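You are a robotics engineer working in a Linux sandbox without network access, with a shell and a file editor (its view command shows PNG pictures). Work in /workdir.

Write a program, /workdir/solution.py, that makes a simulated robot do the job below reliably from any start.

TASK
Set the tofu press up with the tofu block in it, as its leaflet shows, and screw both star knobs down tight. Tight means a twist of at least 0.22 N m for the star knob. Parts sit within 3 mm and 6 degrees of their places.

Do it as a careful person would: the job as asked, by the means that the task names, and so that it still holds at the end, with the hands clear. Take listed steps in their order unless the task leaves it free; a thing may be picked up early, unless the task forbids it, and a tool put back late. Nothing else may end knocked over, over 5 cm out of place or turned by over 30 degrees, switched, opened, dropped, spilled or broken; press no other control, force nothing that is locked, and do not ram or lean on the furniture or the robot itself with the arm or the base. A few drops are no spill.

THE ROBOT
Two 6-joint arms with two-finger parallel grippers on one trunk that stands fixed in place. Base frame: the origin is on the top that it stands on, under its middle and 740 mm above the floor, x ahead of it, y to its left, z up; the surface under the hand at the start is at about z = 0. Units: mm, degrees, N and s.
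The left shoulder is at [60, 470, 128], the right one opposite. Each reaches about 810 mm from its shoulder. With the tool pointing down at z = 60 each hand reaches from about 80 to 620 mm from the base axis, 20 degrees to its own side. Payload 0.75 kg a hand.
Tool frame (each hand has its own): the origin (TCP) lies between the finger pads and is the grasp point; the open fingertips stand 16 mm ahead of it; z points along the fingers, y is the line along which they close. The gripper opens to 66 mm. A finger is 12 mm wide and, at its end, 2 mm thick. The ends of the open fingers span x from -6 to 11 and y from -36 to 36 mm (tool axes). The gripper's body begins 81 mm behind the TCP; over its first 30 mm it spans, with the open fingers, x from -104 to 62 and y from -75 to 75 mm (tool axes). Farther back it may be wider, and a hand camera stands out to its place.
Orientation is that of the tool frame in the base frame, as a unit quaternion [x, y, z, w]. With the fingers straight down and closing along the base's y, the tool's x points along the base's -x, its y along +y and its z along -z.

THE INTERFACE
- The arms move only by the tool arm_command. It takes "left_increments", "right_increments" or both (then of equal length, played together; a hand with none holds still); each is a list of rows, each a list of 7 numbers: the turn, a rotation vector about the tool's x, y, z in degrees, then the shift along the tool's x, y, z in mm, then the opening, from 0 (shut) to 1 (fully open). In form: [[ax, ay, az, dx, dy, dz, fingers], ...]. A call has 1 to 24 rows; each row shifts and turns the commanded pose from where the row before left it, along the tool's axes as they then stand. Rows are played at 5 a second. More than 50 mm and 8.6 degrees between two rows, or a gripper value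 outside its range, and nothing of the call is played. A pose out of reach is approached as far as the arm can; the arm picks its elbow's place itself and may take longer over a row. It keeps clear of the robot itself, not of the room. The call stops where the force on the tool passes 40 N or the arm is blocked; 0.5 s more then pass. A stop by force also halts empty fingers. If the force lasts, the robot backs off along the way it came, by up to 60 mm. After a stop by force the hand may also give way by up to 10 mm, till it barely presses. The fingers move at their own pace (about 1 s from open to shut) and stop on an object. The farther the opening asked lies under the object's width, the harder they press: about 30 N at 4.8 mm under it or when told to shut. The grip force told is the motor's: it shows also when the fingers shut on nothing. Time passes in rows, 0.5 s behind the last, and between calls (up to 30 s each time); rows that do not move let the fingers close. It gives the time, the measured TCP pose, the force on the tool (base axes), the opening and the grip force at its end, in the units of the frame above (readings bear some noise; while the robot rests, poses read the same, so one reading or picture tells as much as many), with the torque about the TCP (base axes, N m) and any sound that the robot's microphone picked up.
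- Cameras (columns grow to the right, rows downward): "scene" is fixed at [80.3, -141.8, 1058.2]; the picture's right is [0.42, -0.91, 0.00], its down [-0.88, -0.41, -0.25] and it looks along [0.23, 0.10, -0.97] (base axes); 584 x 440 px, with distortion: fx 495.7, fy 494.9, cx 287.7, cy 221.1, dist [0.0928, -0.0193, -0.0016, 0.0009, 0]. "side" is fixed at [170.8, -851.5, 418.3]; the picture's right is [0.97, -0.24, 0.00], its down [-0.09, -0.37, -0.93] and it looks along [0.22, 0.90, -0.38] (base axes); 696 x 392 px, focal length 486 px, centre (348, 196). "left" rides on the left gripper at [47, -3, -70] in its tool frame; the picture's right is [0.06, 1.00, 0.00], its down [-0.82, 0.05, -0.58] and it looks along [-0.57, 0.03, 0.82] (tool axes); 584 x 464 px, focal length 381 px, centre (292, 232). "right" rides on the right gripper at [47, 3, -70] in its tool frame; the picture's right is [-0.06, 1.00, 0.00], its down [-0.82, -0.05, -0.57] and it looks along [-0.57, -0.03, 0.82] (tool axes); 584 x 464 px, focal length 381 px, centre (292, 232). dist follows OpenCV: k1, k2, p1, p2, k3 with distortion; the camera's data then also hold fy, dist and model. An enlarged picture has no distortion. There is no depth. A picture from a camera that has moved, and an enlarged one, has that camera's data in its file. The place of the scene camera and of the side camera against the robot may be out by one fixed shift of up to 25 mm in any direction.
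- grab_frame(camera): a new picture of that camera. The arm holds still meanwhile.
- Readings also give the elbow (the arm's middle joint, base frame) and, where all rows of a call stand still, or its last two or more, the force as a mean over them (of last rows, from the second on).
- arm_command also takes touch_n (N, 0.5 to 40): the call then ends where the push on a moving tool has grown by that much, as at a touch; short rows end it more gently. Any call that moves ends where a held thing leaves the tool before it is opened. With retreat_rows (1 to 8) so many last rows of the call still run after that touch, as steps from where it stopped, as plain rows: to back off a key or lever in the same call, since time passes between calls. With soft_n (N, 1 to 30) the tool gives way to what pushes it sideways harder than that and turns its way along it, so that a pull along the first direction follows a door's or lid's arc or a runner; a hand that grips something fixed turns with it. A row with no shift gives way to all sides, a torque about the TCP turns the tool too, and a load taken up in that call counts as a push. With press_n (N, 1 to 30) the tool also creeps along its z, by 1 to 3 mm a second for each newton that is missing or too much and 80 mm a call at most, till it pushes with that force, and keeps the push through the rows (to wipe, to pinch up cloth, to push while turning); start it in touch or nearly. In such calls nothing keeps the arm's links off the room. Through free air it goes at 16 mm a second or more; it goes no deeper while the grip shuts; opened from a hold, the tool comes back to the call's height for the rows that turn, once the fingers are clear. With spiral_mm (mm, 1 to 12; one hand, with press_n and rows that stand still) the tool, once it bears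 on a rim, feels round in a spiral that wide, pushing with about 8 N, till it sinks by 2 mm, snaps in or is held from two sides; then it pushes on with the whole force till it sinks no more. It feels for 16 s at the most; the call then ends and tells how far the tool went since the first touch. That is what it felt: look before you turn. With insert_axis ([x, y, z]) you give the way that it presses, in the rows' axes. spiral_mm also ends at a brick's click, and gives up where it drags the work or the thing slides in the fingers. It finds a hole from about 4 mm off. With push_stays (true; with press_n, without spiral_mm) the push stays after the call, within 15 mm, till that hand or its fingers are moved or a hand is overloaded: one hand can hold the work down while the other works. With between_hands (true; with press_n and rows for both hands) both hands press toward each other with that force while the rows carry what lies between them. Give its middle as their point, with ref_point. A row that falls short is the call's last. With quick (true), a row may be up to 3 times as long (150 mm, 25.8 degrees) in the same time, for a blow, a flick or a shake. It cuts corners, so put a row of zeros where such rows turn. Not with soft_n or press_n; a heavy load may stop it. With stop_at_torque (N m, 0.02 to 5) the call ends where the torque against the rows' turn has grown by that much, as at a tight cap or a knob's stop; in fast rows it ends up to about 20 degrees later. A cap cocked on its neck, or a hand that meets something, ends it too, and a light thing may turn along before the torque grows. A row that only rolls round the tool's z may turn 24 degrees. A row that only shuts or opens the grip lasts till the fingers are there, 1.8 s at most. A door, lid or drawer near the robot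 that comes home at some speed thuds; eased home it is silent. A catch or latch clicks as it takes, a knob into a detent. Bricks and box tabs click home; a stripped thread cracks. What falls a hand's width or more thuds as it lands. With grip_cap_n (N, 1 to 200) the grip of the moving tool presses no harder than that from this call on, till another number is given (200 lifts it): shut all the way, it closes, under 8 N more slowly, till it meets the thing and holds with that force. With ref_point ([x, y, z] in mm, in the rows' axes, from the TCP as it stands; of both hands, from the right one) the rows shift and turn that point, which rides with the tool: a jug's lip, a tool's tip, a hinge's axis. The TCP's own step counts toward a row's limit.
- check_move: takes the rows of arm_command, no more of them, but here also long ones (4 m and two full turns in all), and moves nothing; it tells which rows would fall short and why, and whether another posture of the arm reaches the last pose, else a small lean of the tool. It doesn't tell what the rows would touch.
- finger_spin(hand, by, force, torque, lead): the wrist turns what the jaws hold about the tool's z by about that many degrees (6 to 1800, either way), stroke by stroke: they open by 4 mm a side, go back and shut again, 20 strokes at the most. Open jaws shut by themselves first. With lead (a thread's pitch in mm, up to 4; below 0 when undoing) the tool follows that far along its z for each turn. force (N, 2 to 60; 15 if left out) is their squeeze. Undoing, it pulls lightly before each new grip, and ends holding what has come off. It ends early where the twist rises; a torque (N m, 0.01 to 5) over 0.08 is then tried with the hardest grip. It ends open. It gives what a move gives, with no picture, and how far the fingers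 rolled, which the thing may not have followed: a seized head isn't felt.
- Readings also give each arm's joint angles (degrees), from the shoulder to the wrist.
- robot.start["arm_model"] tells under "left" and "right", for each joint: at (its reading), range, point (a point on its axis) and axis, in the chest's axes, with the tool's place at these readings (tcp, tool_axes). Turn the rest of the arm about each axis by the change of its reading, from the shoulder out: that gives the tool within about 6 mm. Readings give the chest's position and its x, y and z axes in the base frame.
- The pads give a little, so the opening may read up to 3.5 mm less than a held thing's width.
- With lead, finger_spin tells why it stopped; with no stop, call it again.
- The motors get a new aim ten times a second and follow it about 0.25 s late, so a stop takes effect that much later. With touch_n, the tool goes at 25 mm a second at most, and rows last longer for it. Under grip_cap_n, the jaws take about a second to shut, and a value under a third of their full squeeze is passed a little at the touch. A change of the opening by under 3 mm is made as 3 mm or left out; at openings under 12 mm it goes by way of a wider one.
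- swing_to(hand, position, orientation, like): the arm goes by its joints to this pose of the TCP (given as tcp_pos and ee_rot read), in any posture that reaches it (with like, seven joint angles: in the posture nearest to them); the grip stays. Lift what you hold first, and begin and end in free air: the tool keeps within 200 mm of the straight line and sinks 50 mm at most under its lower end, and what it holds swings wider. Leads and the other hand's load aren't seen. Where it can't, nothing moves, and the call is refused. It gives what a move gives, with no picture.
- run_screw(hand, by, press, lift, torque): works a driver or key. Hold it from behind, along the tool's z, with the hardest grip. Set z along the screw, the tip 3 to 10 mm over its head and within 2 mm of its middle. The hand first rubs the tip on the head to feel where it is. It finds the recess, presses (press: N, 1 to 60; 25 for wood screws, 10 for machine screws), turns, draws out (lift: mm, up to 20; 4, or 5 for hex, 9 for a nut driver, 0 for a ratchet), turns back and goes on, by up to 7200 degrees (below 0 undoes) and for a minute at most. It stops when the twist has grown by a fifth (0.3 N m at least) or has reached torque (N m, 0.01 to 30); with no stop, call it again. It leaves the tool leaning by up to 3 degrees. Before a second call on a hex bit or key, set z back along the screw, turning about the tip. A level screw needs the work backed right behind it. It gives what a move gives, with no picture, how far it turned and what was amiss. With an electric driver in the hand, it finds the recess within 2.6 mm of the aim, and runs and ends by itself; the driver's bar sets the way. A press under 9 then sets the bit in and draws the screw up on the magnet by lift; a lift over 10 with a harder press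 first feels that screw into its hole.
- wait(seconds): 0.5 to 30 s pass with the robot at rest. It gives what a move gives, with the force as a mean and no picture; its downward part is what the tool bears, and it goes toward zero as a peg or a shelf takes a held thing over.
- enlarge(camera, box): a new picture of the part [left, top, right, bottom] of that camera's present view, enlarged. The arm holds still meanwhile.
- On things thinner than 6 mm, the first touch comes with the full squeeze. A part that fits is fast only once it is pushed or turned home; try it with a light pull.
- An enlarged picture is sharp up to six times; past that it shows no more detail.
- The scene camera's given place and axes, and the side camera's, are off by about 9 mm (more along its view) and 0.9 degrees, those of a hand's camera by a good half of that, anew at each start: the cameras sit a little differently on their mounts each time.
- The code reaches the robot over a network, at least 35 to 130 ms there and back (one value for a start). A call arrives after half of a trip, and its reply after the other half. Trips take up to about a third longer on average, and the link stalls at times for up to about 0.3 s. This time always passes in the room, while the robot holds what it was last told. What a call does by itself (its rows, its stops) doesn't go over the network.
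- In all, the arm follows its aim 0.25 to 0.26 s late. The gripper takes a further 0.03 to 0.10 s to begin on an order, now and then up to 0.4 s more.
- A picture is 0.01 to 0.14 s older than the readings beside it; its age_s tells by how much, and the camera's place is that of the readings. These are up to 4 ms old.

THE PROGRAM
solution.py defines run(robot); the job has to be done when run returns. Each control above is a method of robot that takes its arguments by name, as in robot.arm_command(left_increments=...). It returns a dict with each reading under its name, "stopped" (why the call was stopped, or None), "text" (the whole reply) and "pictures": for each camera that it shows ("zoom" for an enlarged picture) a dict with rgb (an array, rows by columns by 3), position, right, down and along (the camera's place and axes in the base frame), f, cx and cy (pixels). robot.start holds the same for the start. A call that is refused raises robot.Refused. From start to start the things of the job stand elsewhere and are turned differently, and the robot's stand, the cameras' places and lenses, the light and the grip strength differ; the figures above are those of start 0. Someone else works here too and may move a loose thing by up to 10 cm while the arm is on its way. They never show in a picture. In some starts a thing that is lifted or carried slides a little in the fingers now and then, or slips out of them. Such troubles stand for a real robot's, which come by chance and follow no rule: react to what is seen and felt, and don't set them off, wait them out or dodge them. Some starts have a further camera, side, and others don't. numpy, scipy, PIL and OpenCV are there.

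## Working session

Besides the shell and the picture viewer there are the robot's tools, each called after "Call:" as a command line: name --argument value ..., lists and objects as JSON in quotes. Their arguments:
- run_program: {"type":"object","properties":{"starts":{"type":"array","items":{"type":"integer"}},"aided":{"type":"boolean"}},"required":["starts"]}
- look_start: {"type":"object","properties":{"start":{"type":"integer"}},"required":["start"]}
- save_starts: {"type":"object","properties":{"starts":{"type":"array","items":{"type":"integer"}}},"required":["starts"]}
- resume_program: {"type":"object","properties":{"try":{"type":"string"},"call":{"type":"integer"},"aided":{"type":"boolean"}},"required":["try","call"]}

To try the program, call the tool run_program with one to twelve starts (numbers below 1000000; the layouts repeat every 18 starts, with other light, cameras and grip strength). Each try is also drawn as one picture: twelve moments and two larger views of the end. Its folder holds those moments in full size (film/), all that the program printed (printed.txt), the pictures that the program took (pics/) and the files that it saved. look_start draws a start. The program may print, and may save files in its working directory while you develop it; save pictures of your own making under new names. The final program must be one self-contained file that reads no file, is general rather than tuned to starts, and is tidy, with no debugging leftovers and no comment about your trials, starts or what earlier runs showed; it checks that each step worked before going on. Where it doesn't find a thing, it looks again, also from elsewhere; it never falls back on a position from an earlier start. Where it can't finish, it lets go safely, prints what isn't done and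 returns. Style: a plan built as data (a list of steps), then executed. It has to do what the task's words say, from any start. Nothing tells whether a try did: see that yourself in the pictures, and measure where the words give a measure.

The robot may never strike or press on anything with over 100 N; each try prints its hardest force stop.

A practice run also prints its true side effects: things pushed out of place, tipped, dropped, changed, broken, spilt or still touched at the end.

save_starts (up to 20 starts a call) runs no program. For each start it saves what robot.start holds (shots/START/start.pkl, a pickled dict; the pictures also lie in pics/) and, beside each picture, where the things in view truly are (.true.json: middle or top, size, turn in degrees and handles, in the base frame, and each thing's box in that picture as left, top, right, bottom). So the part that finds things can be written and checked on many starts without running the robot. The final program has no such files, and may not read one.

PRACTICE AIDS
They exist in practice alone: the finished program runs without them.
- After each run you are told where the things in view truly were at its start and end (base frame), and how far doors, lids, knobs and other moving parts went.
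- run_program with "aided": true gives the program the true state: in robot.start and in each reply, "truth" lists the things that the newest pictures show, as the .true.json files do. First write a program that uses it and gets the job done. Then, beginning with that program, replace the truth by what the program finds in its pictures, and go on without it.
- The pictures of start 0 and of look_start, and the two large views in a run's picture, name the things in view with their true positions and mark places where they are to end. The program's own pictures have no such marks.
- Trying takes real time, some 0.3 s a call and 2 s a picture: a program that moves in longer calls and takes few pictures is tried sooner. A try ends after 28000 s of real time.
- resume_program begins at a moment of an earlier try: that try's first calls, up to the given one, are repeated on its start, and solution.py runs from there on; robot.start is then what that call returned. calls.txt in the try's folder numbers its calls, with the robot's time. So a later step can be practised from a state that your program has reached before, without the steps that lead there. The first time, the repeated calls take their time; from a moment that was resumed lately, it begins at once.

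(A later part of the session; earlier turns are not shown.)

```bash
cd /workdir && ls -la . src exp old && wc -l src/*.py old/*.py exp/*.py && cat build.py
```

```text
.:
total 164
drwxr-xr-x 10 agent agent  4096 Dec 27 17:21 .
drwxr-xr-x 22 root  root   4096 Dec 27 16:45 ..
-rw-r--r--  1 agent agent   210 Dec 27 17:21 build.py
-rw-r--r--  1 agent agent  2177 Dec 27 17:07 cal.py
-rw-r--r--  1 agent agent  1797 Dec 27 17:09 cal2.py
-rw-r--r--  1 agent agent  1325 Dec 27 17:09 cal3.py
-rw-r--r--  1 agent agent  1341 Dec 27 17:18 devlib.py
-rw-r--r--  1 agent agent  5581 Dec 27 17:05 dims.py
-rw-r--r--  1 agent agent   848 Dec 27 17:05 dims2.py
drwxr-xr-x  2 agent agent  4096 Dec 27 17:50 exp
-rw-r--r--  1 agent agent  2394 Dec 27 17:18 fing.py
-rw-r--r--  1 agent agent  1274 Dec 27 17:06 fit1.py
-rw-r--r--  1 agent agent   582 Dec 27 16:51 mont.py
drwxr-xr-x  3 agent agent  4096 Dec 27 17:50 old
drwxr-xr-x  2 agent agent  4096 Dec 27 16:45 pics
-rw-r--r--  1 agent agent  1608 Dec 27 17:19 replay1.py
drwxr-xr-x 20 agent agent  4096 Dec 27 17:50 runs
drwxr-xr-x 20 agent agent  4096 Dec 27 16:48 shots
-rw-r--r--  1 agent agent 62279 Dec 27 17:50 solution.py
drwxr-xr-x  2 agent agent  4096 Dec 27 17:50 src
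drwxr-xr-x  3 agent agent  4096 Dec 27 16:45 start0
drwxr-xr-x  2 agent agent  4096 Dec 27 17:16 tmp
-rw-r--r--  1 agent agent   553 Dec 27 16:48 tools_list.py
-rw-r--r--  1 agent agent   963 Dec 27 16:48 tools_mont.py
-rw-r--r--  1 agent agent   624 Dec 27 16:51 tools_reach.py

exp:
total 52
drwxr-xr-x  2 agent agent 4096 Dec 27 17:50 .
drwxr-xr-x 10 agent agent 4096 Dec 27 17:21 ..
-rw-r--r--  1 agent agent 1809 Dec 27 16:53 base0.py
-rw-r--r--  1 agent agent 2149 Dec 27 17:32 common.py
-rw-r--r--  1 agent agent 1090 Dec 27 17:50 dev.py
-rw-r--r--  1 agent agent 3072 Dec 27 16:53 e1.py
-rw-r--r--  1 agent agent 3827 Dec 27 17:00 e2.py
-rw-r--r--  1 agent agent 3727 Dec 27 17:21 e3.py
-rw-r--r--  1 agent agent 2913 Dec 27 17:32 e4.py
-rw-r--r--  1 agent agent 1162 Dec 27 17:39 e5.py
-rw-r--r--  1 agent agent 2343 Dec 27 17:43 e6.py
-rw-r--r--  1 agent agent 1438 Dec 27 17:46 e7.py
-rw-r--r--  1 agent agent  800 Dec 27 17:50 e8.py

old:
total 36
drwxr-xr-x  3 agent agent  4096 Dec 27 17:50 .
drwxr-xr-x 10 agent agent  4096 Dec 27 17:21 ..
-rw-r--r--  1 agent agent  3942 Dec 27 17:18 devlib.py
-rw-r--r--  1 agent agent 19052 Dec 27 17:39 h_job_v1.py
drwxr-xr-x  2 agent agent  4096 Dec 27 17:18 src

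src:
total 84
drwxr-xr-x  2 agent agent  4096 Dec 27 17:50 .
drwxr-xr-x 10 agent agent  4096 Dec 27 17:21 ..
-rw-r--r--  1 agent agent  2635 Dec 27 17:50 a_geometry.py
-rw-r--r--  1 agent agent  6576 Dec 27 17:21 b_shapes.py
-rw-r--r--  1 agent agent 17519 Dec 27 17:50 c_vision.py
-rw-r--r--  1 agent agent  8245 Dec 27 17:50 d_parts.py
-rw-r--r--  1 agent agent  8579 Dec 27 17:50 e_belief.py
-rw-r--r--  1 agent agent 11634 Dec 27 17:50 f_rig.py
-rw-r--r--  1 agent agent  5197 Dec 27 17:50 g_survey.py
   108 src/a_geometry.py
   126 src/b_shapes.py
   325 src/c_vision.py
   177 src/d_parts.py
   180 src/e_belief.py
   227 src/f_rig.py
   101 src/g_survey.py
    68 old/devlib.py
   381 old/h_job_v1.py
    35 exp/base0.py
    35 exp/common.py
    20 exp/dev.py
    57 exp/e1.py
    64 exp/e2.py
    64 exp/e3.py
    44 exp/e4.py
    20 exp/e5.py
    32 exp/e6.py
    26 exp/e7.py
    15 exp/e8.py
  2105 total
import glob,sys
src=''.join(open(f).read() for f in sorted(glob.glob('/workdir/src/*.py')))
for f in sys.argv[1:]: src+='\n\n'+open(f).read()
open('/workdir/solution.py','w').write(src)
compile(src,'s','exec')
```

```bash
cd /workdir && cat src/a_geometry.py src/b_shapes.py
```

```text
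import functools
import itertools
from collections import namedtuple

import cv2
import numpy as np
from scipy.spatial import ConvexHull
from scipy.spatial.transform import Rotation

X, Y, Z = np.eye(3)
DEG = np.pi / 180


# ---------------------------------------------------------------- geometry

def unit(v):
    v = np.asarray(v, float)
    return v / np.maximum(np.linalg.norm(v, axis=-1, keepdims=True), 1e-9)


def norm(v):
    return float(np.linalg.norm(v))


def turn(vector):
    """Rotation matrix of a rotation vector in radians."""
    return Rotation.from_rotvec(vector).as_matrix()


def turn_of(matrix):
    return Rotation.from_matrix(matrix).as_rotvec()


def frame(rot=None, pos=(0, 0, 0)):
    out = np.eye(4)
    if rot is not None:
        out[:3, :3] = rot
    out[:3, 3] = pos
    return out


def flat(x, y, yaw=0.0, z=0.0):
    return frame(turn(Z * yaw), (x, y, z))


def inverse(pose):
    return frame(pose[:3, :3].T, -pose[:3, :3].T @ pose[:3, 3])


def apply(pose, points):
    return np.asarray(points, float) @ pose[:3, :3].T + pose[:3, 3]


def moved(pose, step):
    """The pose turned about its own origin by step[:3] and shifted by step[3:], in world axes."""
    return frame(turn(step[:3]) @ pose[:3, :3], pose[:3, 3] + step[3:])


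def step_between(start, end):
    return np.r_[turn_of(end[:3, :3] @ start[:3, :3].T), end[:3, 3] - start[:3, 3]]


def shifted(pose, shift):
    return frame(pose[:3, :3], pose[:3, 3] + shift)


def turned_about(pose, vector, point):
    rot = turn(vector)
    return frame(rot, point - rot @ point) @ pose


def lever(arm):
    """Carries a step (turn, shift) from one point of a rigid thing to the point that lies arm farther."""
    out = np.eye(6)
    out[3:, :3] = np.cross(np.eye(3), arm).T
    return out


def yaw_of(pose):
    return float(np.arctan2(pose[1, 0], pose[0, 0]))


def tilt_of(pose):
    return float(np.arccos(np.clip(pose[2, 2], -1, 1)))


def wrap(angle, period=2 * np.pi):
    return (angle + period / 2) % period - period / 2


def heading(angle):
    return np.array([np.cos(angle), np.sin(angle), 0.0])


def bearing(start, end):
    return float(np.arctan2(end[1] - start[1], end[0] - start[0]))


def pointing_down(facing, lean=0.0):
    """Axes of a tool whose camera looks toward the heading facing, and whose fingers lean that way."""
    return turn(Z * facing) @ np.diag([-1.0, 1, -1]) @ turn(-Y * lean)


def spread(tilt, yaw, across, height):
    """Covariance of a pose from its standard deviations in degrees and mm."""
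    return np.diag(np.square([tilt * DEG, tilt * DEG, yaw * DEG, across, across, height]) + 1e-12)


# ---------------------------------------------------------------- shapes

ANY, WOOD, GREEN, BRIGHT, DARK = range(5)


class Shape:
    """A rigid thing as points along its rounded edges, and as convex solids that hide and block."""

    def __init__(self):
        self.rows = np.zeros((0, 16))
        self.solids, self.corners = [], np.zeros((0, 3))

    def cloud(self):
        """Points on the surface, about 5 mm apart along the edges, for finding clearances."""
        points = np.vstack([self.rows[:, :3] + self.rows[:, 12:13] * unit(self.rows[:, 6:9] + self.rows[:, 9:12]),
                            self.corners])
        return points[np.unique(np.round(points / 5), axis=0, return_index=True)[1]]

    def bounds(self):
        return self.cloud.min(0), self.cloud.max(0)

    def edge(self, points, tangent, face_a, face_b, radius, look, spacing, crease=True):
        rows = np.zeros((len(points), 16))
        rows[:, 0:3], rows[:, 3:6], rows[:, 6:9], rows[:, 9:12] = points, tangent, face_a, face_b
        rows[:, 12:] = radius, look, spacing, crease
        self.rows = np.vstack([self.rows, rows])

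    def line(self, start, end, face_a, face_b, radius, look, crease=True, spacing=1.5, weight=1.0):
        start, end = np.asarray(start, float), np.asarray(end, float)
        count = int(norm(end - start) / spacing)
        if count:
            along = (np.arange(count)[:, None] + 0.5) / count
            self.edge(start + along * (end - start), unit(end - start), face_a, face_b, radius, look,
                      spacing * weight, crease)

    def rim(self, points, normals, z, up, radius, look, spacing, crease=True):
        """A level edge along an outline; up is 1 where the level face looks up, -1 where it looks down."""
        self.edge(points - radius * normals + Z * (z - up * radius), np.cross(Z, normals), Z * up, normals,
                  radius, look, spacing, crease)

    def block(self, size, z0, z1, corner=0.0, bevel=0.0, at=(0, 0), look=ANY, edges="tbv", hollow=False, solid=True):
        """An upright block with rounded corners; edges picks its top, bottom and vertical ones."""
        half = np.array([size[0] / 2 - corner, size[1] / 2 - corner, 0])
        middle = np.array([at[0], at[1], 0.0])
        spacing = 1.5 if half.any() else 0.6
        points, normals = [], []
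        for k in range(4):
            out, onward = heading(k * np.pi / 2), heading((k + 1) * np.pi / 2)
            pivot = middle + half * (out + onward)
            length = 2 * abs(half @ onward)
            for s in np.arange(2.0, length - 1.9, spacing):
                points.append(pivot + corner * out - s * onward)
                normals.append(out)
            count = int(corner * np.pi / 2 / spacing) if corner > 2.5 else 0
            for a in (k + (np.arange(count) + 0.5) / max(count, 1)) * np.pi / 2:
                points.append(pivot + corner * heading(a))
                normals.append(heading(a))
            if "v" in edges:
                self.line(pivot + Z * (z0 + bevel + 0.5), pivot + Z * (z1 - bevel - 0.5), out, onward, corner, look,
                          crease=corner < 2.5, spacing=spacing)
        points, normals = np.array(points), np.array(normals) * (-1 if hollow else 1)
        if "t" in edges:
            self.rim(points, normals, z1, 1, bevel, look, spacing)
        if "b" in edges:
            self.rim(points, normals, z0, -1, bevel, look, spacing)
        if solid and not hollow:
            self.solid(size, z0, z1, corner, 0.3 * bevel + 0.15, at)

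    def lathe(self, profile, at=(0, 0), look=ANY, spacing=0.5):
        """A turned surface through (radius, z) points, listed with the material on the left."""
        profile, middle = np.array(profile, float), np.array([at[0], at[1], 0.0])
        faces = unit(np.diff(profile, axis=0))[:, ::-1] * [1, -1]
        for (radius, z), before, after in zip(profile[1:-1], faces[:-1], faces[1:]):
            count = int(2 * np.pi * radius / spacing)
            out = np.array([heading(a) for a in np.arange(count) * 2 * np.pi / count])
            self.edge(middle + radius * out + z * Z, np.cross(Z, out), before[0] * out + before[1] * Z,
                      after[0] * out + after[1] * Z, 0, look, spacing)
        for (radius, z0), (_, z1), face in zip(profile[:-1], profile[1:], faces):
            for k in range(4 if face[0] > 0.999 else 0):
                self.line(middle + Z * (z0 + 0.3), middle + Z * (z1 - 0.3), heading(k * np.pi / 2),
                          heading((k + 1) * np.pi / 2), radius, look, crease=False, spacing=spacing)

    def solid(self, size, z0, z1, corner=0.0, inset=0.15, at=(0, 0)):
        count = 4 if corner < 0.3 else 8 if corner < 0.4 * min(size) else 24
        sides = np.array([heading(a) for a in np.arange(count) * 2 * np.pi / count])
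        reach = np.abs(sides[:, :2]) @ (np.array(size) / 2 - corner) + corner + sides[:, :2] @ np.array(at, float)
        self.solids.append((np.vstack([sides, Z, -Z]), np.r_[reach, z1, -z0] - inset))

    def hull(self, points):
        planes = np.unique(ConvexHull(points).equations.round(4), axis=0)
        self.solids.append((planes[:, :3], -planes[:, 3]))
        self.corners = np.vstack([self.corners, points])

    def box(self, xs, ys, zs):
        self.hull(list(itertools.product(xs, ys, zs)))

    def distance(self, points, within):
        """A lower bound of the least distance from the points, or within where that is less."""
        low, high = self.bounds
        points = points[np.all((points > low - within - 3) & (points < high + within + 3), axis=1)]
        if not len(points):
            return within
        return min([within] + [float((points @ normals.T - reach).max(1).min()) for normals, reach in self.solids])


def hidden(points, eye, solids):
    """Which of the points cannot be seen from eye; all are given in the solids' frame."""
    out = np.zeros(len(points), bool)
    rays = eye - points
    for normals, reach in solids:
        room = reach - points @ normals.T
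        rate = rays @ normals.T
        rate[np.abs(rate) < 1e-9] = 1e-9
        when = room / rate
        out |= np.where(rate < 0, when, 0).max(1).clip(0.002) < np.where(rate > 0, when, 1).min(1).clip(None, 1)
    return out




def clearance(body, other, within=30.0):
    there = inverse(other.pose) @ body.pose
    return min(other.shape.distance(apply(there, body.shape.cloud), within),
               body.shape.distance(apply(inverse(there), other.shape.cloud), within))
```

```bash
cd /workdir && cat src/c_vision.py
```

```text
# ---------------------------------------------------------------- fitting shapes to pictures

WORK_AREA = np.array([(-60.0, -600.0), (720.0, 640.0)])


class Body:
    """A shape at a pose."""

    def __init__(self, shape, pose):
        self.shape, self.pose = shape, pose


def camera_pose(picture):
    axes = np.column_stack([picture["right"], picture["down"], picture["along"]])
    left, _, right = np.linalg.svd(axes)
    return frame(left @ right, picture["position"])


def table_tint(rgb):
    """Colour of the nearly grey pixels, which are mostly table, scaled to a mean of one."""
    pixels = rgb[::4, ::4].reshape(-1, 3).astype(np.float32)
    level = pixels.mean(1)
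    grey = (level > 70) & (level < 215) & (np.ptp(pixels, axis=1) < 0.33 * level)
    if grey.sum() < 50:
        return np.ones(3, np.float32)
    return np.median(pixels[grey] / level[grey, None], axis=0)


class View:
    """A picture without distortion, white balanced, and the camera that took it."""

    def __init__(self, picture, eye, tint=None):
        rgb = np.ascontiguousarray(picture["rgb"])
        self.f, self.centre = float(picture["f"]), np.array([picture["cx"], picture["cy"]], float) - 0.5
        if picture.get("dist") is not None and np.any(picture["dist"]):
            cx, cy = self.centre
            lens = np.array([[self.f, 0, cx], [0, picture.get("fy", self.f), cy], [0, 0, 1]])
            rgb = cv2.undistort(rgb, lens, np.array(picture["dist"], float), None,
                                np.array([[self.f, 0, cx], [0, self.f, cy], [0, 0, 1]]))
        self.tint = table_tint(rgb) if tint is None else tint
        self.rgb = rgb.astype(np.float32) / self.tint.astype(np.float32)
        self.eye, self.size = eye, np.array(rgb.shape[1::-1])
        red, green, blue = cv2.split(self.rgb)
        self.grey = (red + green + blue) / 3
        self.channels = cv2.merge([self.grey, 0.7 * (red - blue), 0.9 * (green - (red + blue) / 2)])
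        self.smooth = cv2.GaussianBlur(self.channels, (0, 0), 0.8)
        self.cache = {}

    def project(self, points):
        local = apply(inverse(self.eye.pose), points)
        return self.f * local[..., :2] / np.maximum(local[..., 2:], 1.0) + self.centre

    def rays(self, pixels):
        flat_rays = (np.asarray(pixels, float) - self.centre) / self.f
        return np.concatenate([flat_rays, np.ones_like(flat_rays[..., :1])], -1) @ self.eye.pose[:3, :3].T

    def on_level(self, pixels, z):
        rays, origin = self.rays(pixels), self.eye.pose[:3, 3]
        return origin + rays * (z - origin[2]) / np.minimum(rays[..., 2:], -1e-3)

    def inside(self, pixels, margin=0.0):
        return np.all((pixels >= margin) & (pixels <= self.size - 1 - margin), axis=-1)

    def mask(self, look):
        """How much each pixel looks like a material, from 0 to 1."""
        if look not in self.cache:
            red, green, blue = cv2.split(cv2.GaussianBlur(self.rgb, (0, 0), 0.8))
            grey = (red + green + blue) / 3
            if look == WOOD:
                value = np.minimum(((red - blue) / (grey + 20) - 0.3) / 0.2, (red - green) / (grey + 20) / 0.1)
            elif look == GREEN:
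                value = ((green - np.maximum(red, blue)) / (grey + 20) - 0.1) / 0.15
            elif look == BRIGHT:
                value = (np.minimum(green, blue * 1.2) - 90) / 140
            else:
                value = (105 - np.maximum(np.maximum(red, green), blue)) / 45
            self.cache[look] = value.clip(0, 1)
        return self.cache[look]

    def response(self, look, blur):
        """For 16 outward directions, how near each pixel lies to such an edge; also the maps' pixel size."""
        if (look, blur) not in self.cache:
            cell = max(1, int(blur / 1.5))
            angles = np.arange(16) * np.pi / 8

            def shrink(image):
                return cv2.GaussianBlur(image, (0, 0), blur)[::cell, ::cell]

            if look == ANY:
                smooth = cv2.GaussianBlur(self.channels, (0, 0), 1.2)
                gx, gy = (cv2.Sobel(smooth, cv2.CV_32F, 1 - k, k, scale=1 / 8) for k in (0, 1))
                xx, yy, xy = (gx * gx).sum(2), (gy * gy).sum(2), (gx * gy).sum(2)
                weight = 1 / (xx + yy + 16) * np.sqrt(blur / 2 + 0.5)
                cos, sin = shrink((xx - yy) * weight), shrink(2 * xy * weight)
                maps = [cos * np.cos(2 * a) + sin * np.sin(2 * a) for a in angles]
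            else:
                smooth = shrink(self.mask(look)) * (2.5 * blur / cell)
                gx, gy = (cv2.Sobel(smooth, cv2.CV_32F, 1 - k, k, scale=1 / 8) for k in (0, 1))
                maps = [-gx * np.cos(a) - gy * np.sin(a) for a in angles]
            maps = np.pad(np.array(maps, np.float32).clip(0, 1), ((0, 0), (1, 1), (1, 1)), constant_values=0.1)
            self.cache[look, blur] = maps, cell
        return self.cache[look, blur]


class Outline:
    """The edge points of a body that a view should show, with their pixels and how these move with the body."""

    def __init__(self, view, body, others=(), pitch=6.0):
        rows, eye = body.shape.rows, apply(inverse(body.pose), view.eye.pose[:3, 3])
        sight = eye - rows[:, 0:3]
        distance = np.linalg.norm(sight, axis=1)
        sight = sight / distance[:, None]
        facing_a, facing_b = (sight * rows[:, 6:9]).sum(1), (sight * rows[:, 9:12]).sum(1)
        border = facing_a * facing_b < 0
        crease = (facing_a > 0.12) & (facing_b > 0.12) & (rows[:, 15] > 0)
        across = np.cross(rows[:, 3:6], sight)
        share = (rows[:, 14] * np.linalg.norm(across, axis=1) * view.f / distance / pitch).clip(0, 1) * (border | crease)
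        keep = np.diff(np.floor(np.r_[0.5, np.cumsum(share) + 0.5])) > 0
        rows, border, across = rows[keep], border[keep], unit(across[keep])
        middle = unit(rows[:, 6:9] + rows[:, 9:12])
        across *= np.where((across * middle).sum(1) < 0, -1, 1)[:, None]
        local = rows[:, 0:3] + rows[:, 12:13] * np.where(border[:, None], across, middle)
        points = apply(body.pose, local)
        pixels = view.project(points)
        keep = view.inside(pixels, 4) & (apply(inverse(view.eye.pose), points)[:, 2] > 20)
        for other in (body, *others):
            back = inverse(other.pose)
            keep[keep] = ~hidden(apply(back, points[keep]), apply(back, view.eye.pose[:3, 3]), other.shape.solids)
        self.view, self.body = view, body
        self.points, self.pixels, self.rows = points[keep], pixels[keep], rows[keep]
        self.border = border[keep]
        self.looks = np.where(self.border, self.rows[:, 13], ANY).astype(int)
        seen = apply(inverse(view.eye.pose), self.points)
        gain = np.zeros((len(seen), 2, 3))
        gain[:, 0, 0] = gain[:, 1, 1] = 1
        gain[:, :, 2] = -seen[:, :2] / seen[:, 2:]
        self.gain = (gain * (view.f / seen[:, 2])[:, None, None]) @ view.eye.pose[:3, :3].T
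        tangent, outward = (np.einsum("nij,nj->ni", self.gain, v @ body.pose[:3, :3].T)
                            for v in (self.rows[:, 3:6], across[keep]))
        self.tangents = unit(tangent)
        self.normals = self.tangents[:, ::-1] * [1, -1]
        self.normals *= np.where((self.normals * outward).sum(1) < 0, -1, 1)[:, None]

    def __len__(self):
        return len(self.points)

    def motion(self):
        """Pixel shift of each point for a small step of the body."""
        arm = (self.points - self.body.pose[:3, 3])[:, None, :]
        return np.concatenate([np.cross(arm, self.gain), self.gain], axis=2)

    def measure(self, reach):
        """Finds up to four edges across each point: their offsets in pixels and their strengths."""
        span = max(reach, 9) + 2
        steps = np.arange(-span, span + 1, dtype=np.float32)
        spots = [((self.pixels + side * self.tangents)[:, None] + steps[:, None] * self.normals[:, None])
                 .astype(np.float32) for side in (0.0, -2.0, 2.0)]
        profile = sum(cv2.remap(self.view.smooth, s, None, cv2.INTER_CUBIC, borderMode=cv2.BORDER_REPLICATE)
                      for s in spots) / 3
        slope = np.linalg.norm(profile[:, 2:] - profile[:, :-2], axis=2) / 2
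        grain = 2.0 + 2.5 * np.percentile(slope, 35, axis=1, keepdims=True).clip(0, 3)
        before, here, after = slope[:, :-2], slope[:, 1:-1], slope[:, 2:]
        peaks = np.where((here > before) & (here >= after) & (np.abs(steps[2:-2]) <= reach), here, 0)
        strengths = peaks ** 2 / (peaks ** 2 + grain ** 2) * np.sqrt(peaks / (here.max(1, keepdims=True) + 1e-6))
        self.telling = np.zeros(len(self), bool)
        for look in {WOOD, GREEN, DARK} & set(self.looks):
            material = cv2.remap(self.view.mask(look), spots[0], None, cv2.INTER_LINEAR, borderMode=cv2.BORDER_REPLICATE)
            drop = (material[:, :-4] - material[:, 4:]).clip(0, 0.6) / 0.6
            telling = (self.looks == look) & (drop.max(1) > 0.6)
            strengths[telling] = (drop * (0.3 + strengths) * (peaks > 0))[telling].clip(0, 1)
            self.telling |= telling
        best = np.argsort(-strengths, axis=1)[:, :4]
        bend = np.minimum(before - 2 * here + after, -1e-6)
        self.offsets = np.take_along_axis(steps[2:-2] + (0.5 * (before - after) / bend).clip(-0.5, 0.5), best, 1)
        self.strengths = np.take_along_axis(strengths, best, 1)

    def agreement(self, within=1.5):
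        """For each point, whether the picture has an edge there."""
        self.measure(int(within) + 2)
        return ((np.abs(self.offsets) < within) & (self.strengths > 0.2)).any(1)


def search(body, views, others, cov, blurs, seed=0):
    """Moves the body, by about as much as cov allows, to where its outlines best meet the pictures' edges."""
    random = np.random.default_rng(seed)
    start, information = body.pose, np.linalg.inv(cov)
    for blur in blurs:
        outlines = [o for o in (Outline(view, body, others, 8) for view in views) if len(o)]
        count = sum(map(len, outlines))
        if count < 8:
            return
        thin = count // 200 + 1
        groups = []
        for o in outlines:
            bins = np.round(np.arctan2(o.normals[:, 1], o.normals[:, 0]) * 8 / np.pi).astype(int) % 16
            jacobian = o.motion()
            for look in {ANY, *o.looks}:
                pick = np.flatnonzero((o.looks == look) | (look == ANY))[::thin]
                maps, cell = o.view.response(look, blur)
                weight = min(1.0, 4 / blur) if look == ANY else 1.0
                groups.append((maps, bins[pick, None], o.pixels[pick] / cell + 1.5, jacobian[pick] / cell, weight))
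        total = sum(len(g[1]) * g[4] for g in groups)
        mean, so_far = np.zeros(6), step_between(start, body.pose)
        for _ in range(5):
            steps = random.standard_normal((600, 6)) @ np.linalg.cholesky(cov + 1e-14 * np.eye(6)).T + mean
            steps[0] = mean
            scores = -0.003 * (((steps + so_far) @ information) * (steps + so_far)).sum(1)
            for maps, bins, pixels, jacobian, weight in groups:
                spots = (pixels[:, :, None] + jacobian @ steps.T).astype(np.int32)
                scores += maps[bins, spots[:, 1].clip(0, maps.shape[1] - 1),
                               spots[:, 0].clip(0, maps.shape[2] - 1)].sum(0) * weight / total
            elite = steps[np.argsort(-scores)[:30]]
            mean = elite[:10].mean(0)
            cov = 0.15 * cov + 1.2 * (elite - mean).T @ (elite - mean) / len(elite)
        body.pose = moved(body.pose, mean)
        cov = 2 * cov + 0.004 * np.linalg.inv(information)


def refine(body, views, others, expected, cov, widths):
    """Fits the body to the edges near its outlines and gives the covariance that is left."""
    normal = prior = np.linalg.inv(cov)
    for width in widths:
        outlines = [o for o in (Outline(view, body, others) for view in views) if len(o)]
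        if not outlines:
            break
        for o in outlines:
            o.measure(int(2.5 * width) + 1)
        jacobian = np.vstack([np.einsum("ni,nij->nj", o.normals, o.motion()) for o in outlines])
        offsets, strengths = np.vstack([o.offsets for o in outlines]), np.vstack([o.strengths for o in outlines])
        trust = np.concatenate([np.where(o.telling, 1.0, np.where(o.border, 1.0, 0.4) * min(1.0, 1.5 / width))
                                for o in outlines])[:, None] / np.clip(width, 2, 3) ** 2
        pull, step = prior @ step_between(body.pose, expected), np.zeros(6)
        for _ in range(6):
            likely = strengths * np.exp(-0.5 * ((offsets - (jacobian @ step)[:, None]) / width) ** 2)
            weights = likely / (likely.sum(1, keepdims=True) + 0.15) * trust
            normal = prior + jacobian.T @ (jacobian * weights.sum(1)[:, None])
            step = np.linalg.solve(normal, pull + jacobian.T @ (weights * offsets).sum(1))
        body.pose = moved(body.pose, step)
    return np.linalg.inv(normal)


def support(body, views, others):
    """The share of the outline points that lie on an edge, and how many points there are."""
    outlines = [Outline(view, body, others) for view in views]
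    hits = np.concatenate([np.zeros(0, bool)] + [o.agreement() for o in outlines if len(o)])
    return (float(hits.mean()) if len(hits) else 0.0), len(hits)


class Fit:
    """The best match of a shape to the views, given where it is expected and how surely; near narrows the search."""

    def __init__(self, shape, expected, cov, views, others=(), tries=2, near=None):
        self.expected, self.prior, near = expected, cov, cov if near is None else near
        self.pose, self.cov, self.share, self.count, self.surprise = expected, cov, 0.0, 0, 0.0
        outlines = [o for o in (Outline(view, Body(shape, expected), others, 12) for view in views) if len(o)]
        if not outlines:
            return
        motion = np.vstack([o.motion() for o in outlines])
        doubt = np.sqrt(np.einsum("nij,jk,nik->n", motion, near, motion).mean() / 2)
        blurs = [blur for blur in (24, 12, 6) if doubt > 0.9 * blur] + [3]
        best = -np.inf
        for seed in range(tries + 1):
            body = Body(shape, expected)
            if seed:
                search(body, views, others, 2 * near, blurs[(seed - 1) % 2:] or blurs, seed)
            elif doubt > 8:
                continue
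            fitted = refine(body, views, others, expected, cov, (4, 2.5, 1.5, 1.0))
            share, count = support(body, views, others)
            step = step_between(expected, body.pose)
            surprise = float(step @ np.linalg.solve(cov, step))
            merit = share * count / (count + 15) - 0.003 * surprise
            if merit > best:
                best, self.pose, self.cov = merit, body.pose, fitted
                self.share, self.count, self.surprise = share, count, surprise
            if self.share > 0.8 and self.surprise < 15:
                break


def sightings(view, look, level, outline, angles, cell, count=5):
    """Poses at which a level outline of this look shows best in the view, as (score, pose), the best first."""
    border = np.array(list(itertools.product((0, view.size[0]), (0, view.size[1]))))
    corners = view.on_level(border, level)[:, :2]
    low, high = np.maximum(corners.min(0), WORK_AREA[0]), np.minimum(corners.max(0), WORK_AREA[1])
    if np.any(high - low < 20 * cell):
        return []
    xs, ys = np.meshgrid(*(np.arange(a, b, cell) for a, b in zip(low, high)))
    pixels = view.project(np.dstack([xs, ys, np.full_like(xs, level)])).astype(np.float32)
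    material = 1 - np.log(view.grey.clip(0) + 25) / 2 if look == ANY else view.mask(look)
    chart = cv2.remap(material.astype(np.float32), pixels, None, cv2.INTER_LINEAR, borderMode=cv2.BORDER_REPLICATE)
    chart = cv2.GaussianBlur(chart, (0, 0), 1.1)
    slopes = [cv2.Sobel(chart, cv2.CV_32F, 1 - k, k, scale=1 / 8) for k in (0, 1)]
    weight = view.inside(pixels, 3) / np.sqrt(slopes[0] ** 2 + slopes[1] ** 2 + 0.035 ** 2)
    slopes = [(slope * weight).astype(np.float32) for slope in slopes]
    points, normals = outline
    half = int(np.linalg.norm(points, axis=1).max() / cell) + 2
    best, best_angle = np.full(chart.shape, -1.0), np.zeros(chart.shape)
    for angle in angles:
        rot = turn(Z * angle)[:2, :2]
        spots = np.round(points @ rot.T / cell).astype(int) + half
        score = 0
        for slope, inward in zip(slopes, -rot @ normals.T):
            kernel = np.zeros((2 * half + 1, 2 * half + 1), np.float32)
            np.add.at(kernel, (spots[:, 1], spots[:, 0]), inward / len(points))
            score = score + cv2.filter2D(slope, -1, kernel, borderType=cv2.BORDER_CONSTANT)
        best_angle[score > best] = angle
        best = np.maximum(best, score)
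    found = []
    for _ in range(count):
        at = np.unravel_index(best.argmax(), best.shape)
        found.append((float(best[at]), flat(xs[at], ys[at], best_angle[at], level)))
        best[np.hypot(xs - xs[at], ys - ys[at]) < 18] = -1
    return found


def oblong(length, width):
    """Points along the sides of a rectangle, with their outward normals."""
    sides = [((s, k * width / 2), (0, k)) for s in np.arange(2 - length / 2, length / 2 - 1) for k in (1, -1)]
    sides += [((k * length / 2, s), (k, 0)) for s in np.arange(2 - width / 2, width / 2 - 1) for k in (1, -1)]
    return np.array(sides, float).swapaxes(0, 1)


def circle(radius):
    normals = np.array([heading(a)[:2] for a in np.arange(48) * np.pi / 24])
    return radius * normals, normals
```

```bash
cd /workdir && cat src/d_parts.py src/e_belief.py
```

```text
# ---------------------------------------------------------------- the parts of the press (mm)

BASE_TOP, ROD_AT, ROD_TOP = 20.0, 90.0, 132.5


def base_shape():
    shape = Shape()
    shape.block((224, 140), 7.8, BASE_TOP, corner=2, bevel=2, look=WOOD)
    shape.block((221.5, 137), 0, 7.8, corner=0.5, bevel=0.5, edges="b")
    shape.block((153, 117), BASE_TOP, BASE_TOP + 5, corner=0.4, bevel=0.4, edges="tb", solid=False)
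    shape.block((143, 107), BASE_TOP, BASE_TOP + 5, bevel=0.4, edges="tb", hollow=True)
    for side in (1, -1):
        shape.solid((153, 5), BASE_TOP, BASE_TOP + 5, inset=0.3, at=(0, side * 56))
        shape.solid((5, 117), BASE_TOP, BASE_TOP + 5, inset=0.3, at=(side * 74, 0))
        at = (side * ROD_AT, 0)
        shape.lathe([(3.9, BASE_TOP), (3.9, ROD_TOP - 0.9), (3.0, ROD_TOP), (0, ROD_TOP)], at)
        shape.solid((8, 8), BASE_TOP, ROD_TOP - 0.5, 4, 0.3, at)
    return shape


def pan_shape():
    shape = Shape()
    shape.block((140, 104), 0, 22, corner=8, bevel=0.8, look=BRIGHT, edges="t", solid=False)
    shape.block((140, 104), 0, 22, corner=8, bevel=4, look=BRIGHT, edges="bv", solid=False)
    shape.block((134, 98), 0, 22, corner=5, bevel=0.8, edges="t", hollow=True)
    shape.solid((140, 104), 0, 3, 8, 1.4)
    for side in (1, -1):
        shape.solid((128, 3), 2, 22, inset=0.5, at=(0, side * 50.5))
        shape.solid((3, 92), 2, 22, inset=0.5, at=(side * 68.5, 0))
    return shape


def grid_shape():
    shape = Shape()
    shape.block((128, 88), 0, 8, corner=0.8, bevel=0.8, look=GREEN)
    for side in (1, -1):
        shape.block((4.5, 32), 7, 38, corner=1.5, bevel=1.5, at=(side * 56.6, 0), look=GREEN, edges="tv")
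        for gap in range(-3, 4):
            y = gap * 11.44 + side * 2.5
            shape.line((-53, y, 7.2), (53, y, 7.2), Z, -side * Y, 0.8, ANY, weight=0.3)
    return shape


def tofu_shape():
    shape = Shape()
    shape.block((98, 56), 0, 42, corner=2.4, bevel=2.4, look=BRIGHT)
    return shape


def board_shape():
    shape = Shape()
    shape.block((216, 80), 0, 14, look=WOOD)
    shape.block((80, 18), 13, 34, corner=2.5, bevel=2.5, edges="tv")
    for side in (1, -1):
        shape.lathe([(9, 14), (5, 14), (5, 0)], (side * ROD_AT, 0))
    return shape


def ring_shape(diameter, height):
    shape, outer = Shape(), diameter / 2
    shape.lathe([(4.5, 0), (outer - 0.6, 0), (outer, 0.6), (outer, height - 0.6), (outer - 0.6, height),
                 (5.1, height), (4.5, height - 0.6), (4.5, 0)])
    shape.solid((diameter, diameter), 0, height - 0.4, outer, 0.3)
    return shape


def knob_shape():
    shape, angles = Shape(), np.arange(240) * np.pi / 120
    outline = np.array([(17.85 + 2.15 * np.cos(5 * a)) * heading(a) for a in angles])
    normals = np.cross(unit(np.roll(outline, -1, 0) - np.roll(outline, 1, 0)), Z)
    shape.rim(outline, normals, 21.4, 1, 1.8, DARK, 0.5)
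    shape.rim(outline, normals, 12, -1, 1.8, DARK, 0.5)
    shape.lathe([(0, 0), (9.85, 0), (9.85, 12)], look=DARK)
    shape.solid((31, 31), 12, 21.4, 15.5, 0.7)
    shape.solid((19.7, 19.7), 0, 12, 9.85, 0.3)
    for lobe in range(5):
        shape.solid((12, 12), 12, 21.4, 6, 0.7, 14 * heading(lobe * 72 * DEG)[:2])
    return shape




def leaflet_shape():
    """The leaning leaflet; its origin is the middle of its lower edge and x points away from the robot."""
    shape, up = Shape(), unit([190, 0, 265])
    front = np.cross(up, Y)
    shape.line((0, -210, 1), (0, 210, 1), front, -up, 0, BRIGHT, spacing=6)
    for side in (1, -1):
        shape.line((0, side * 210, 0), (190, side * 210, 265), unit(front + side * Y * 0.1), unit(side * Y * 0.1 - front), 0,
                   BRIGHT, spacing=6)
    shape.hull([(x, y, z) for x, z in ((0, 0), (190, 267), (200, 267), (200, 0)) for y in (-212, 212)])
    return shape


def column_shape(*tiers):
    """A part of the robot's stand, from (diameter, height) pairs."""
    shape = Shape()
    for diameter, height in tiers:
        shape.block((diameter, diameter), 0, height, corner=diameter / 2, edges="t")
    return shape


Grip = namedtuple("Grip", "tip facing width cost")
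Sign = namedtuple("Sign", "look level outline angles cell")
Kind = namedtuple("Kind", "name shape height round sign grips spare squeeze foot", defaults=((), 0, 200, 0))


def grips(tips, facings, width, cost=0.0):
    """Ways to grip: where the fingertips go, which way the camera faces, how wide the part is there."""
    return [Grip(np.array(tip, float), facing * DEG, width, cost) for tip in tips for facing in facings]


AROUND = range(0, 360, 30)
HALF_TURN = np.arange(0, 180, 5) * DEG
LOWER_EDGE = np.array([((0, y), (-1, 0)) for y in range(-208, 209, 2)]
                      + [((x, k * 210), (0, k)) for x in range(2, 22) for k in (1, -1)], float).swapaxes(0, 1)
HOLE = Sign(ANY, 16, circle(4.5), [0.0], 1.2)

LEAFLET = Kind("leaflet", leaflet_shape(), 265, False, Sign(BRIGHT, 0, LOWER_EDGE, np.arange(-20, 21, 2) * DEG, 3))
BASE = Kind("base", base_shape(), ROD_TOP, False, Sign(WOOD, 15, oblong(226, 142), HALF_TURN, 3))
PAN = Kind("drip pan", pan_shape(), 22, False, Sign(BRIGHT, 20, oblong(140, 104), HALF_TURN, 3),
           grips([(0, 50.5, 8.5), (0, -50.5, 8.5)], (0, 180), 3)
           + grips(itertools.product((25, -25), (50.5, -50.5), [8.5]), (0, 180), 3, 0.6), spare=22)
GRID = Kind("draining grid", grid_shape(), 38, False, Sign(GREEN, 7, oblong(129, 89), HALF_TURN, 3),
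            grips([(56.6, 0, 19), (-56.6, 0, 19)], (0, 180), 32)
            + grips([(56.6, 0, 21), (-56.6, 0, 21)], (90, 270), 4.5, 0.5), spare=20)
TOFU = Kind("tofu block", tofu_shape(), 42, False, Sign(BRIGHT, 44, oblong(98, 56), HALF_TURN, 3),
            grips([(0, 0, 15)], (0, 180), 56) + grips([(8, 0, 15), (-8, 0, 15)], (0, 180), 56, 1.0),
            spare=10, squeeze=5, foot=4)
BOARD = Kind("pressing board", board_shape(), 34, False, Sign(WOOD, 8, oblong(218, 83), HALF_TURN, 3),
             grips([(0, 0, 17)], (0, 180), 18) + grips([(15, 0, 17), (-15, 0, 17)], (0, 180), 18, 1.0), spare=22)
COLLAR = Kind("steel collar", ring_shape(30, 8), 8, True, HOLE._replace(level=8), grips([(0, 0, 1.0)], AROUND, 30), 16)
SLEEVE = Kind("spacer sleeve", ring_shape(20, 24), 24, True, HOLE._replace(level=24), grips([(0, 0, 7)], AROUND, 20), 18)
KNOB = Kind("star knob", knob_shape(), 21.4, True, Sign(DARK, 17, circle(18.5), [0.0], 2),
            grips([(0, 0, 8)], range(0, 360, 36), 38.8), 16)
INVENTORY = [BASE, LEAFLET, BOARD, PAN, GRID, TOFU, KNOB, KNOB, COLLAR, COLLAR, SLEEVE, SLEEVE]


# ---------------------------------------------------------------- the gripper (tool frame, mm)

FULL_GAP, FINGERTIP = 66.0, 16.0


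def finger_outline(gap):
    """The edges of both fingers that the hand's own camera sees against the room."""
    shape, eye = Shape(), np.array([47.0, 0, -70])
    edges = [((7.9, 2.8, 14.4), (16.0, 18.3, -24), X), ((-1.0, -0.07, 15.9), (5.0, 0.08, 16.2), Z),
             ((-2.85, 0.15, 14.4), (-16.2, 3.74, -24), -Y)]
    for side, (start, end, outward) in itertools.product((1, -1), edges):
        start, end = ((np.array(p) + Y * gap / 2) * [1, side, 1] for p in (start, end))
        sight = unit(eye - start)
        normal = unit(np.cross(end - start, sight))
        normal *= np.sign(normal @ (outward * [1, side, 1]))
        shape.line(start, end, unit(normal + sight), unit(normal - sight), 0, DARK, spacing=0.3)
    return shape


@functools.lru_cache(None)
def finger_shape(gap, margin=0.0):
    shape = Shape()
    sections = ((FINGERTIP + margin, -3.5, 7.6, 2.2), (-24, -16.5, 17, 18.5), (-48, -27, 28, 23), (-78, -23, 23, 22))
    for side in (1, -1):
        shape.hull([(x, side * (y + gap / 2), z) for z, low, high, thick in sections
                    for x in (low - margin, high + margin) for y in (-margin, thick + margin)])
    return shape


@functools.lru_cache(None)
def hand_shape(gap):
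    shape = Shape()
    shape.solids, shape.corners = list(finger_shape(gap).solids), finger_shape(gap).corners
    shape.box((-22, 22), (-76, 76), (-100, -76))
    shape.box((-32, 32), (-76, 76), (-104, -97))
    shape.box((20, 64), (-14, 14), (-97, -69))
    shape.box((-116, -20), (-23, 23), (-140, -94))
    shape.box((-36, 36), (-36, 36), (-235, -100))
    return shape


# ---------------------------------------------------------------- what is known, and how surely

class Belief:
    """One Kalman filter over the errors of the arms, the cameras and the parts, six numbers to a block."""

    SIZE = 6 * 20

    def __init__(self):
        self.cov, self.correctors = np.zeros((self.SIZE, self.SIZE)), []

    def claim(self, correct, cov):
        block = slice(6 * len(self.correctors), 6 * len(self.correctors) + 6)
        self.correctors.append(correct)
        self.cov[block, block] = cov
        return block

    def loosen(self, block, cov, keep=1.0):
        self.cov[block] *= keep
        self.cov[:, block] *= keep
        self.cov[block, block] += cov

    def update(self, jacobian, fit):
        gain = self.cov @ jacobian.T @ np.linalg.inv(fit.prior)
        change = gain @ step_between(fit.expected, fit.pose)
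        self.cov += np.diag((0.04 * change) ** 2) - gain @ (fit.prior - fit.cov) @ gain.T
        self.cov = (self.cov + self.cov.T) / 2
        for correct, step in zip(self.correctors, change.reshape(-1, 6)):
            correct(step)


class Node:
    """A part or a camera whose pose is estimated. It rides on its parent, where it has one."""

    def __init__(self, belief, local, cov, parent=None, shape=None):
        self.belief, self.local, self.parent, self.shape = belief, local, parent, shape
        self.block = belief.claim(self.correct, cov)

    @property
    def pose(self):
        return self.local if self.parent is None else self.parent.pose @ self.local

    def correct(self, step):
        self.local = moved(self.local, step)

    def parent_axes(self):
        return np.eye(6) if self.parent is None else np.kron(np.eye(2), self.parent.pose[:3, :3])

    def jacobian(self, at):
        """How the errors turn this node and shift the point of it that lies at the given place."""
        out = np.zeros((6, Belief.SIZE)) if self.parent is None else self.parent.jacobian(at)
        out[:, self.block] += lever(at - self.pose[:3, 3]) @ self.parent_axes()
        return out

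    def put(self, pose, cov, parent=None):
        """Forgets what was known and starts from this pose; cov is given in world axes."""
        self.parent = parent
        self.local = pose if parent is None else inverse(parent.pose) @ pose
        self.belief.loosen(self.block, self.parent_axes().T @ cov @ self.parent_axes(), keep=0)

    def loosen(self, cov):
        self.belief.loosen(self.block, self.parent_axes().T @ cov @ self.parent_axes())

    def fit(self, views, others=(), near=None):
        """Matches the shape to views that one camera took from one place."""
        eye, pose = views[0].eye, self.pose
        jacobian = self.jacobian(pose[:3, 3]) - eye.jacobian(pose[:3, 3])
        seen = np.vstack([Outline(view, self, others, 20).points for view in views])
        middle = seen.mean(0) if len(seen) else pose[:3, 3]
        sight = middle - eye.pose[:3, 3]
        noise = spread(0.12, 0.12, 0.08, 0.08)
        noise[3:, 3:] += np.outer(sight, sight) * 0.003 ** 2
        carry = lever(pose[:3, 3] - middle)
        prior = jacobian @ self.belief.cov @ jacobian.T + carry @ noise @ carry.T
        fit = Fit(self.shape, pose, prior, views, others, near=near)
        fit.accept = lambda: self.belief.update(jacobian, fit)
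        return fit


class Part(Node):
    """One of the things of the job; found says whether its pose is known at all."""

    def __init__(self, belief, kind):
        super().__init__(belief, np.eye(4), np.zeros((6, 6)), shape=kind.shape)
        self.kind, self.name, self.found = kind, kind.name, False

    def outline_points(self):
        return apply(self.pose, self.shape.cloud)


class Posture:
    """Where an arm's joints lie when its tool has a given pose."""

    UPPER, FORE, HAND = 305.8, 300.0, 200.0

    def __init__(self, shoulder, tool):
        self.shoulder, self.tool = shoulder, tool
        along = tool[:3, 2]
        self.wrist = tool[:3, 3] - self.HAND * along
        line = self.wrist - shoulder
        self.span, self.bearing = norm(line), float(np.arctan2(line[1], line[0]))
        sideways = heading(self.bearing + np.pi / 2)
        part = (self.UPPER ** 2 - self.FORE ** 2 + self.span ** 2) / (2 * self.span)
        rise = np.sqrt(max(self.UPPER ** 2 - part ** 2, 0))
        self.elbow = shoulder + (part * line + rise * np.cross(line, sideways)) / self.span
        fore = unit(self.wrist - self.elbow)
        hinge = unit(np.cross(fore, along))
        hinge = hinge if hinge @ sideways >= 0 else -hinge
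        self.twist = float(np.arctan2(np.cross(sideways, hinge) @ fore, sideways @ hinge))
        self.pitch = float(np.arctan2(np.cross(fore, along) @ hinge, fore @ along))
        self.roll = float(np.arctan2(np.cross(hinge, tool[:3, 1]) @ along, hinge @ tool[:3, 1]))
        self.axes = np.array([Z, sideways, sideways, fore, hinge, along])
        self.points = np.array([shoulder, shoulder, self.elbow, self.wrist, self.wrist, self.wrist])

    def bent(self, angles):
        """The tool's pose with each joint turned by so much more."""
        pose = self.tool
        for vector, point in zip((self.axes * angles[:, None])[::-1], self.points[::-1]):
            pose = turned_about(pose, vector, point)
        return pose

    def jacobian(self, at):
        return np.vstack([self.axes.T, np.cross(self.axes, at - self.points).T])

    def strain(self):
        """Under 1 where the joints have room to spare; grows toward their limits."""
        outward = (self.wrist - self.shoulder) @ heading(self.bearing)
        return max((self.span - 520) / 76, (260 - self.span) / 90, (170 - outward) / 90, abs(self.roll) / (165 * DEG),
                   abs(self.twist) / (80 * DEG), abs(self.pitch - 69 * DEG) / (52 * DEG), abs(self.bearing) / (135 * DEG))

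    def links(self):
        """Points along the arm's links."""
        along = np.linspace(0, 1, 7)[:, None]
        return np.vstack([self.shoulder + along * (self.elbow - self.shoulder), self.elbow + along * (self.wrist - self.elbow),
                          self.wrist + along[:5] * (self.tool[:3, 3] - self.wrist)])


class Arm:
    """An arm whose joints truly stand off their readings, by a fixed offset and a slack that changes as it moves."""

    OFFSET = np.diag(np.square([1.3, 1.0, 2.5, 2.5, 2.5, 2.5]) * DEG ** 2)
    SLACK = np.diag(np.square([0.07, 0.07, 0.1, 0.15, 0.2, 0.15]) * DEG ** 2)

    def __init__(self, belief, name, start):
        self.belief, self.name = belief, name
        self.side = 1 if name == "left" else -1
        self.shoulder = np.array(start["chest position"], float) + start["arm_model"][name]["point"][1]
        self.offset, self.slack, self.read = np.zeros(6), np.zeros(6), None
        self.offset_block = belief.claim(lambda step: self.correct(step, 0), self.OFFSET)
        self.slack_block = belief.claim(lambda step: self.correct(0, step), self.SLACK)
        self.note(start)
        mount = inverse(self.read) @ camera_pose(start["pictures"][name])
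        self.camera = Node(belief, mount, spread(0.45, 0.45, 4.5, 4.5), self)
        self.fingers = Node(belief, np.eye(4), spread(0.3, 0.3, 0.5, 0.5), self, finger_outline(FULL_GAP))
        self.opening, self.held, self.grip, self.held_gap = FULL_GAP, None, None, 0.0

    def correct(self, offset, slack):
        self.offset, self.slack = self.offset + offset, self.slack + slack
        self.pose = Posture(self.shoulder, self.read).bent(self.offset + self.slack)
        self.posture = Posture(self.shoulder, self.pose)

    def jacobian(self, at):
        out = np.zeros((6, Belief.SIZE))
        out[:, self.offset_block] = out[:, self.slack_block] = self.posture.jacobian(at)
        return out

    def note(self, reply):
        read = frame(Rotation.from_quat(reply[self.name + "_ee_rot"]).as_matrix(), reply[self.name + "_tcp_pos"])
        step = np.zeros(6) if self.read is None else step_between(self.read, read)
        keep = np.exp(-norm(step[3:]) / 350 - norm(step[:3]) / (80 * DEG))
        self.belief.loosen(self.slack_block, (1 - keep ** 2) * self.SLACK, keep)
        self.read, self.gap = read, float(reply[self.name + "_finger_gap"])
        self.force = np.array(reply[self.name + "_contact_force"], float)
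        self.twist = float(np.array(reply[self.name + "_ft_torque"]) @ read[:3, 2])
        self.correct(0, (keep - 1) * self.slack)

    def reading_for(self, pose):
        """What the tool reads when it truly has this pose."""
        return Posture(self.shoulder, pose).bent(-self.offset - self.slack)
```

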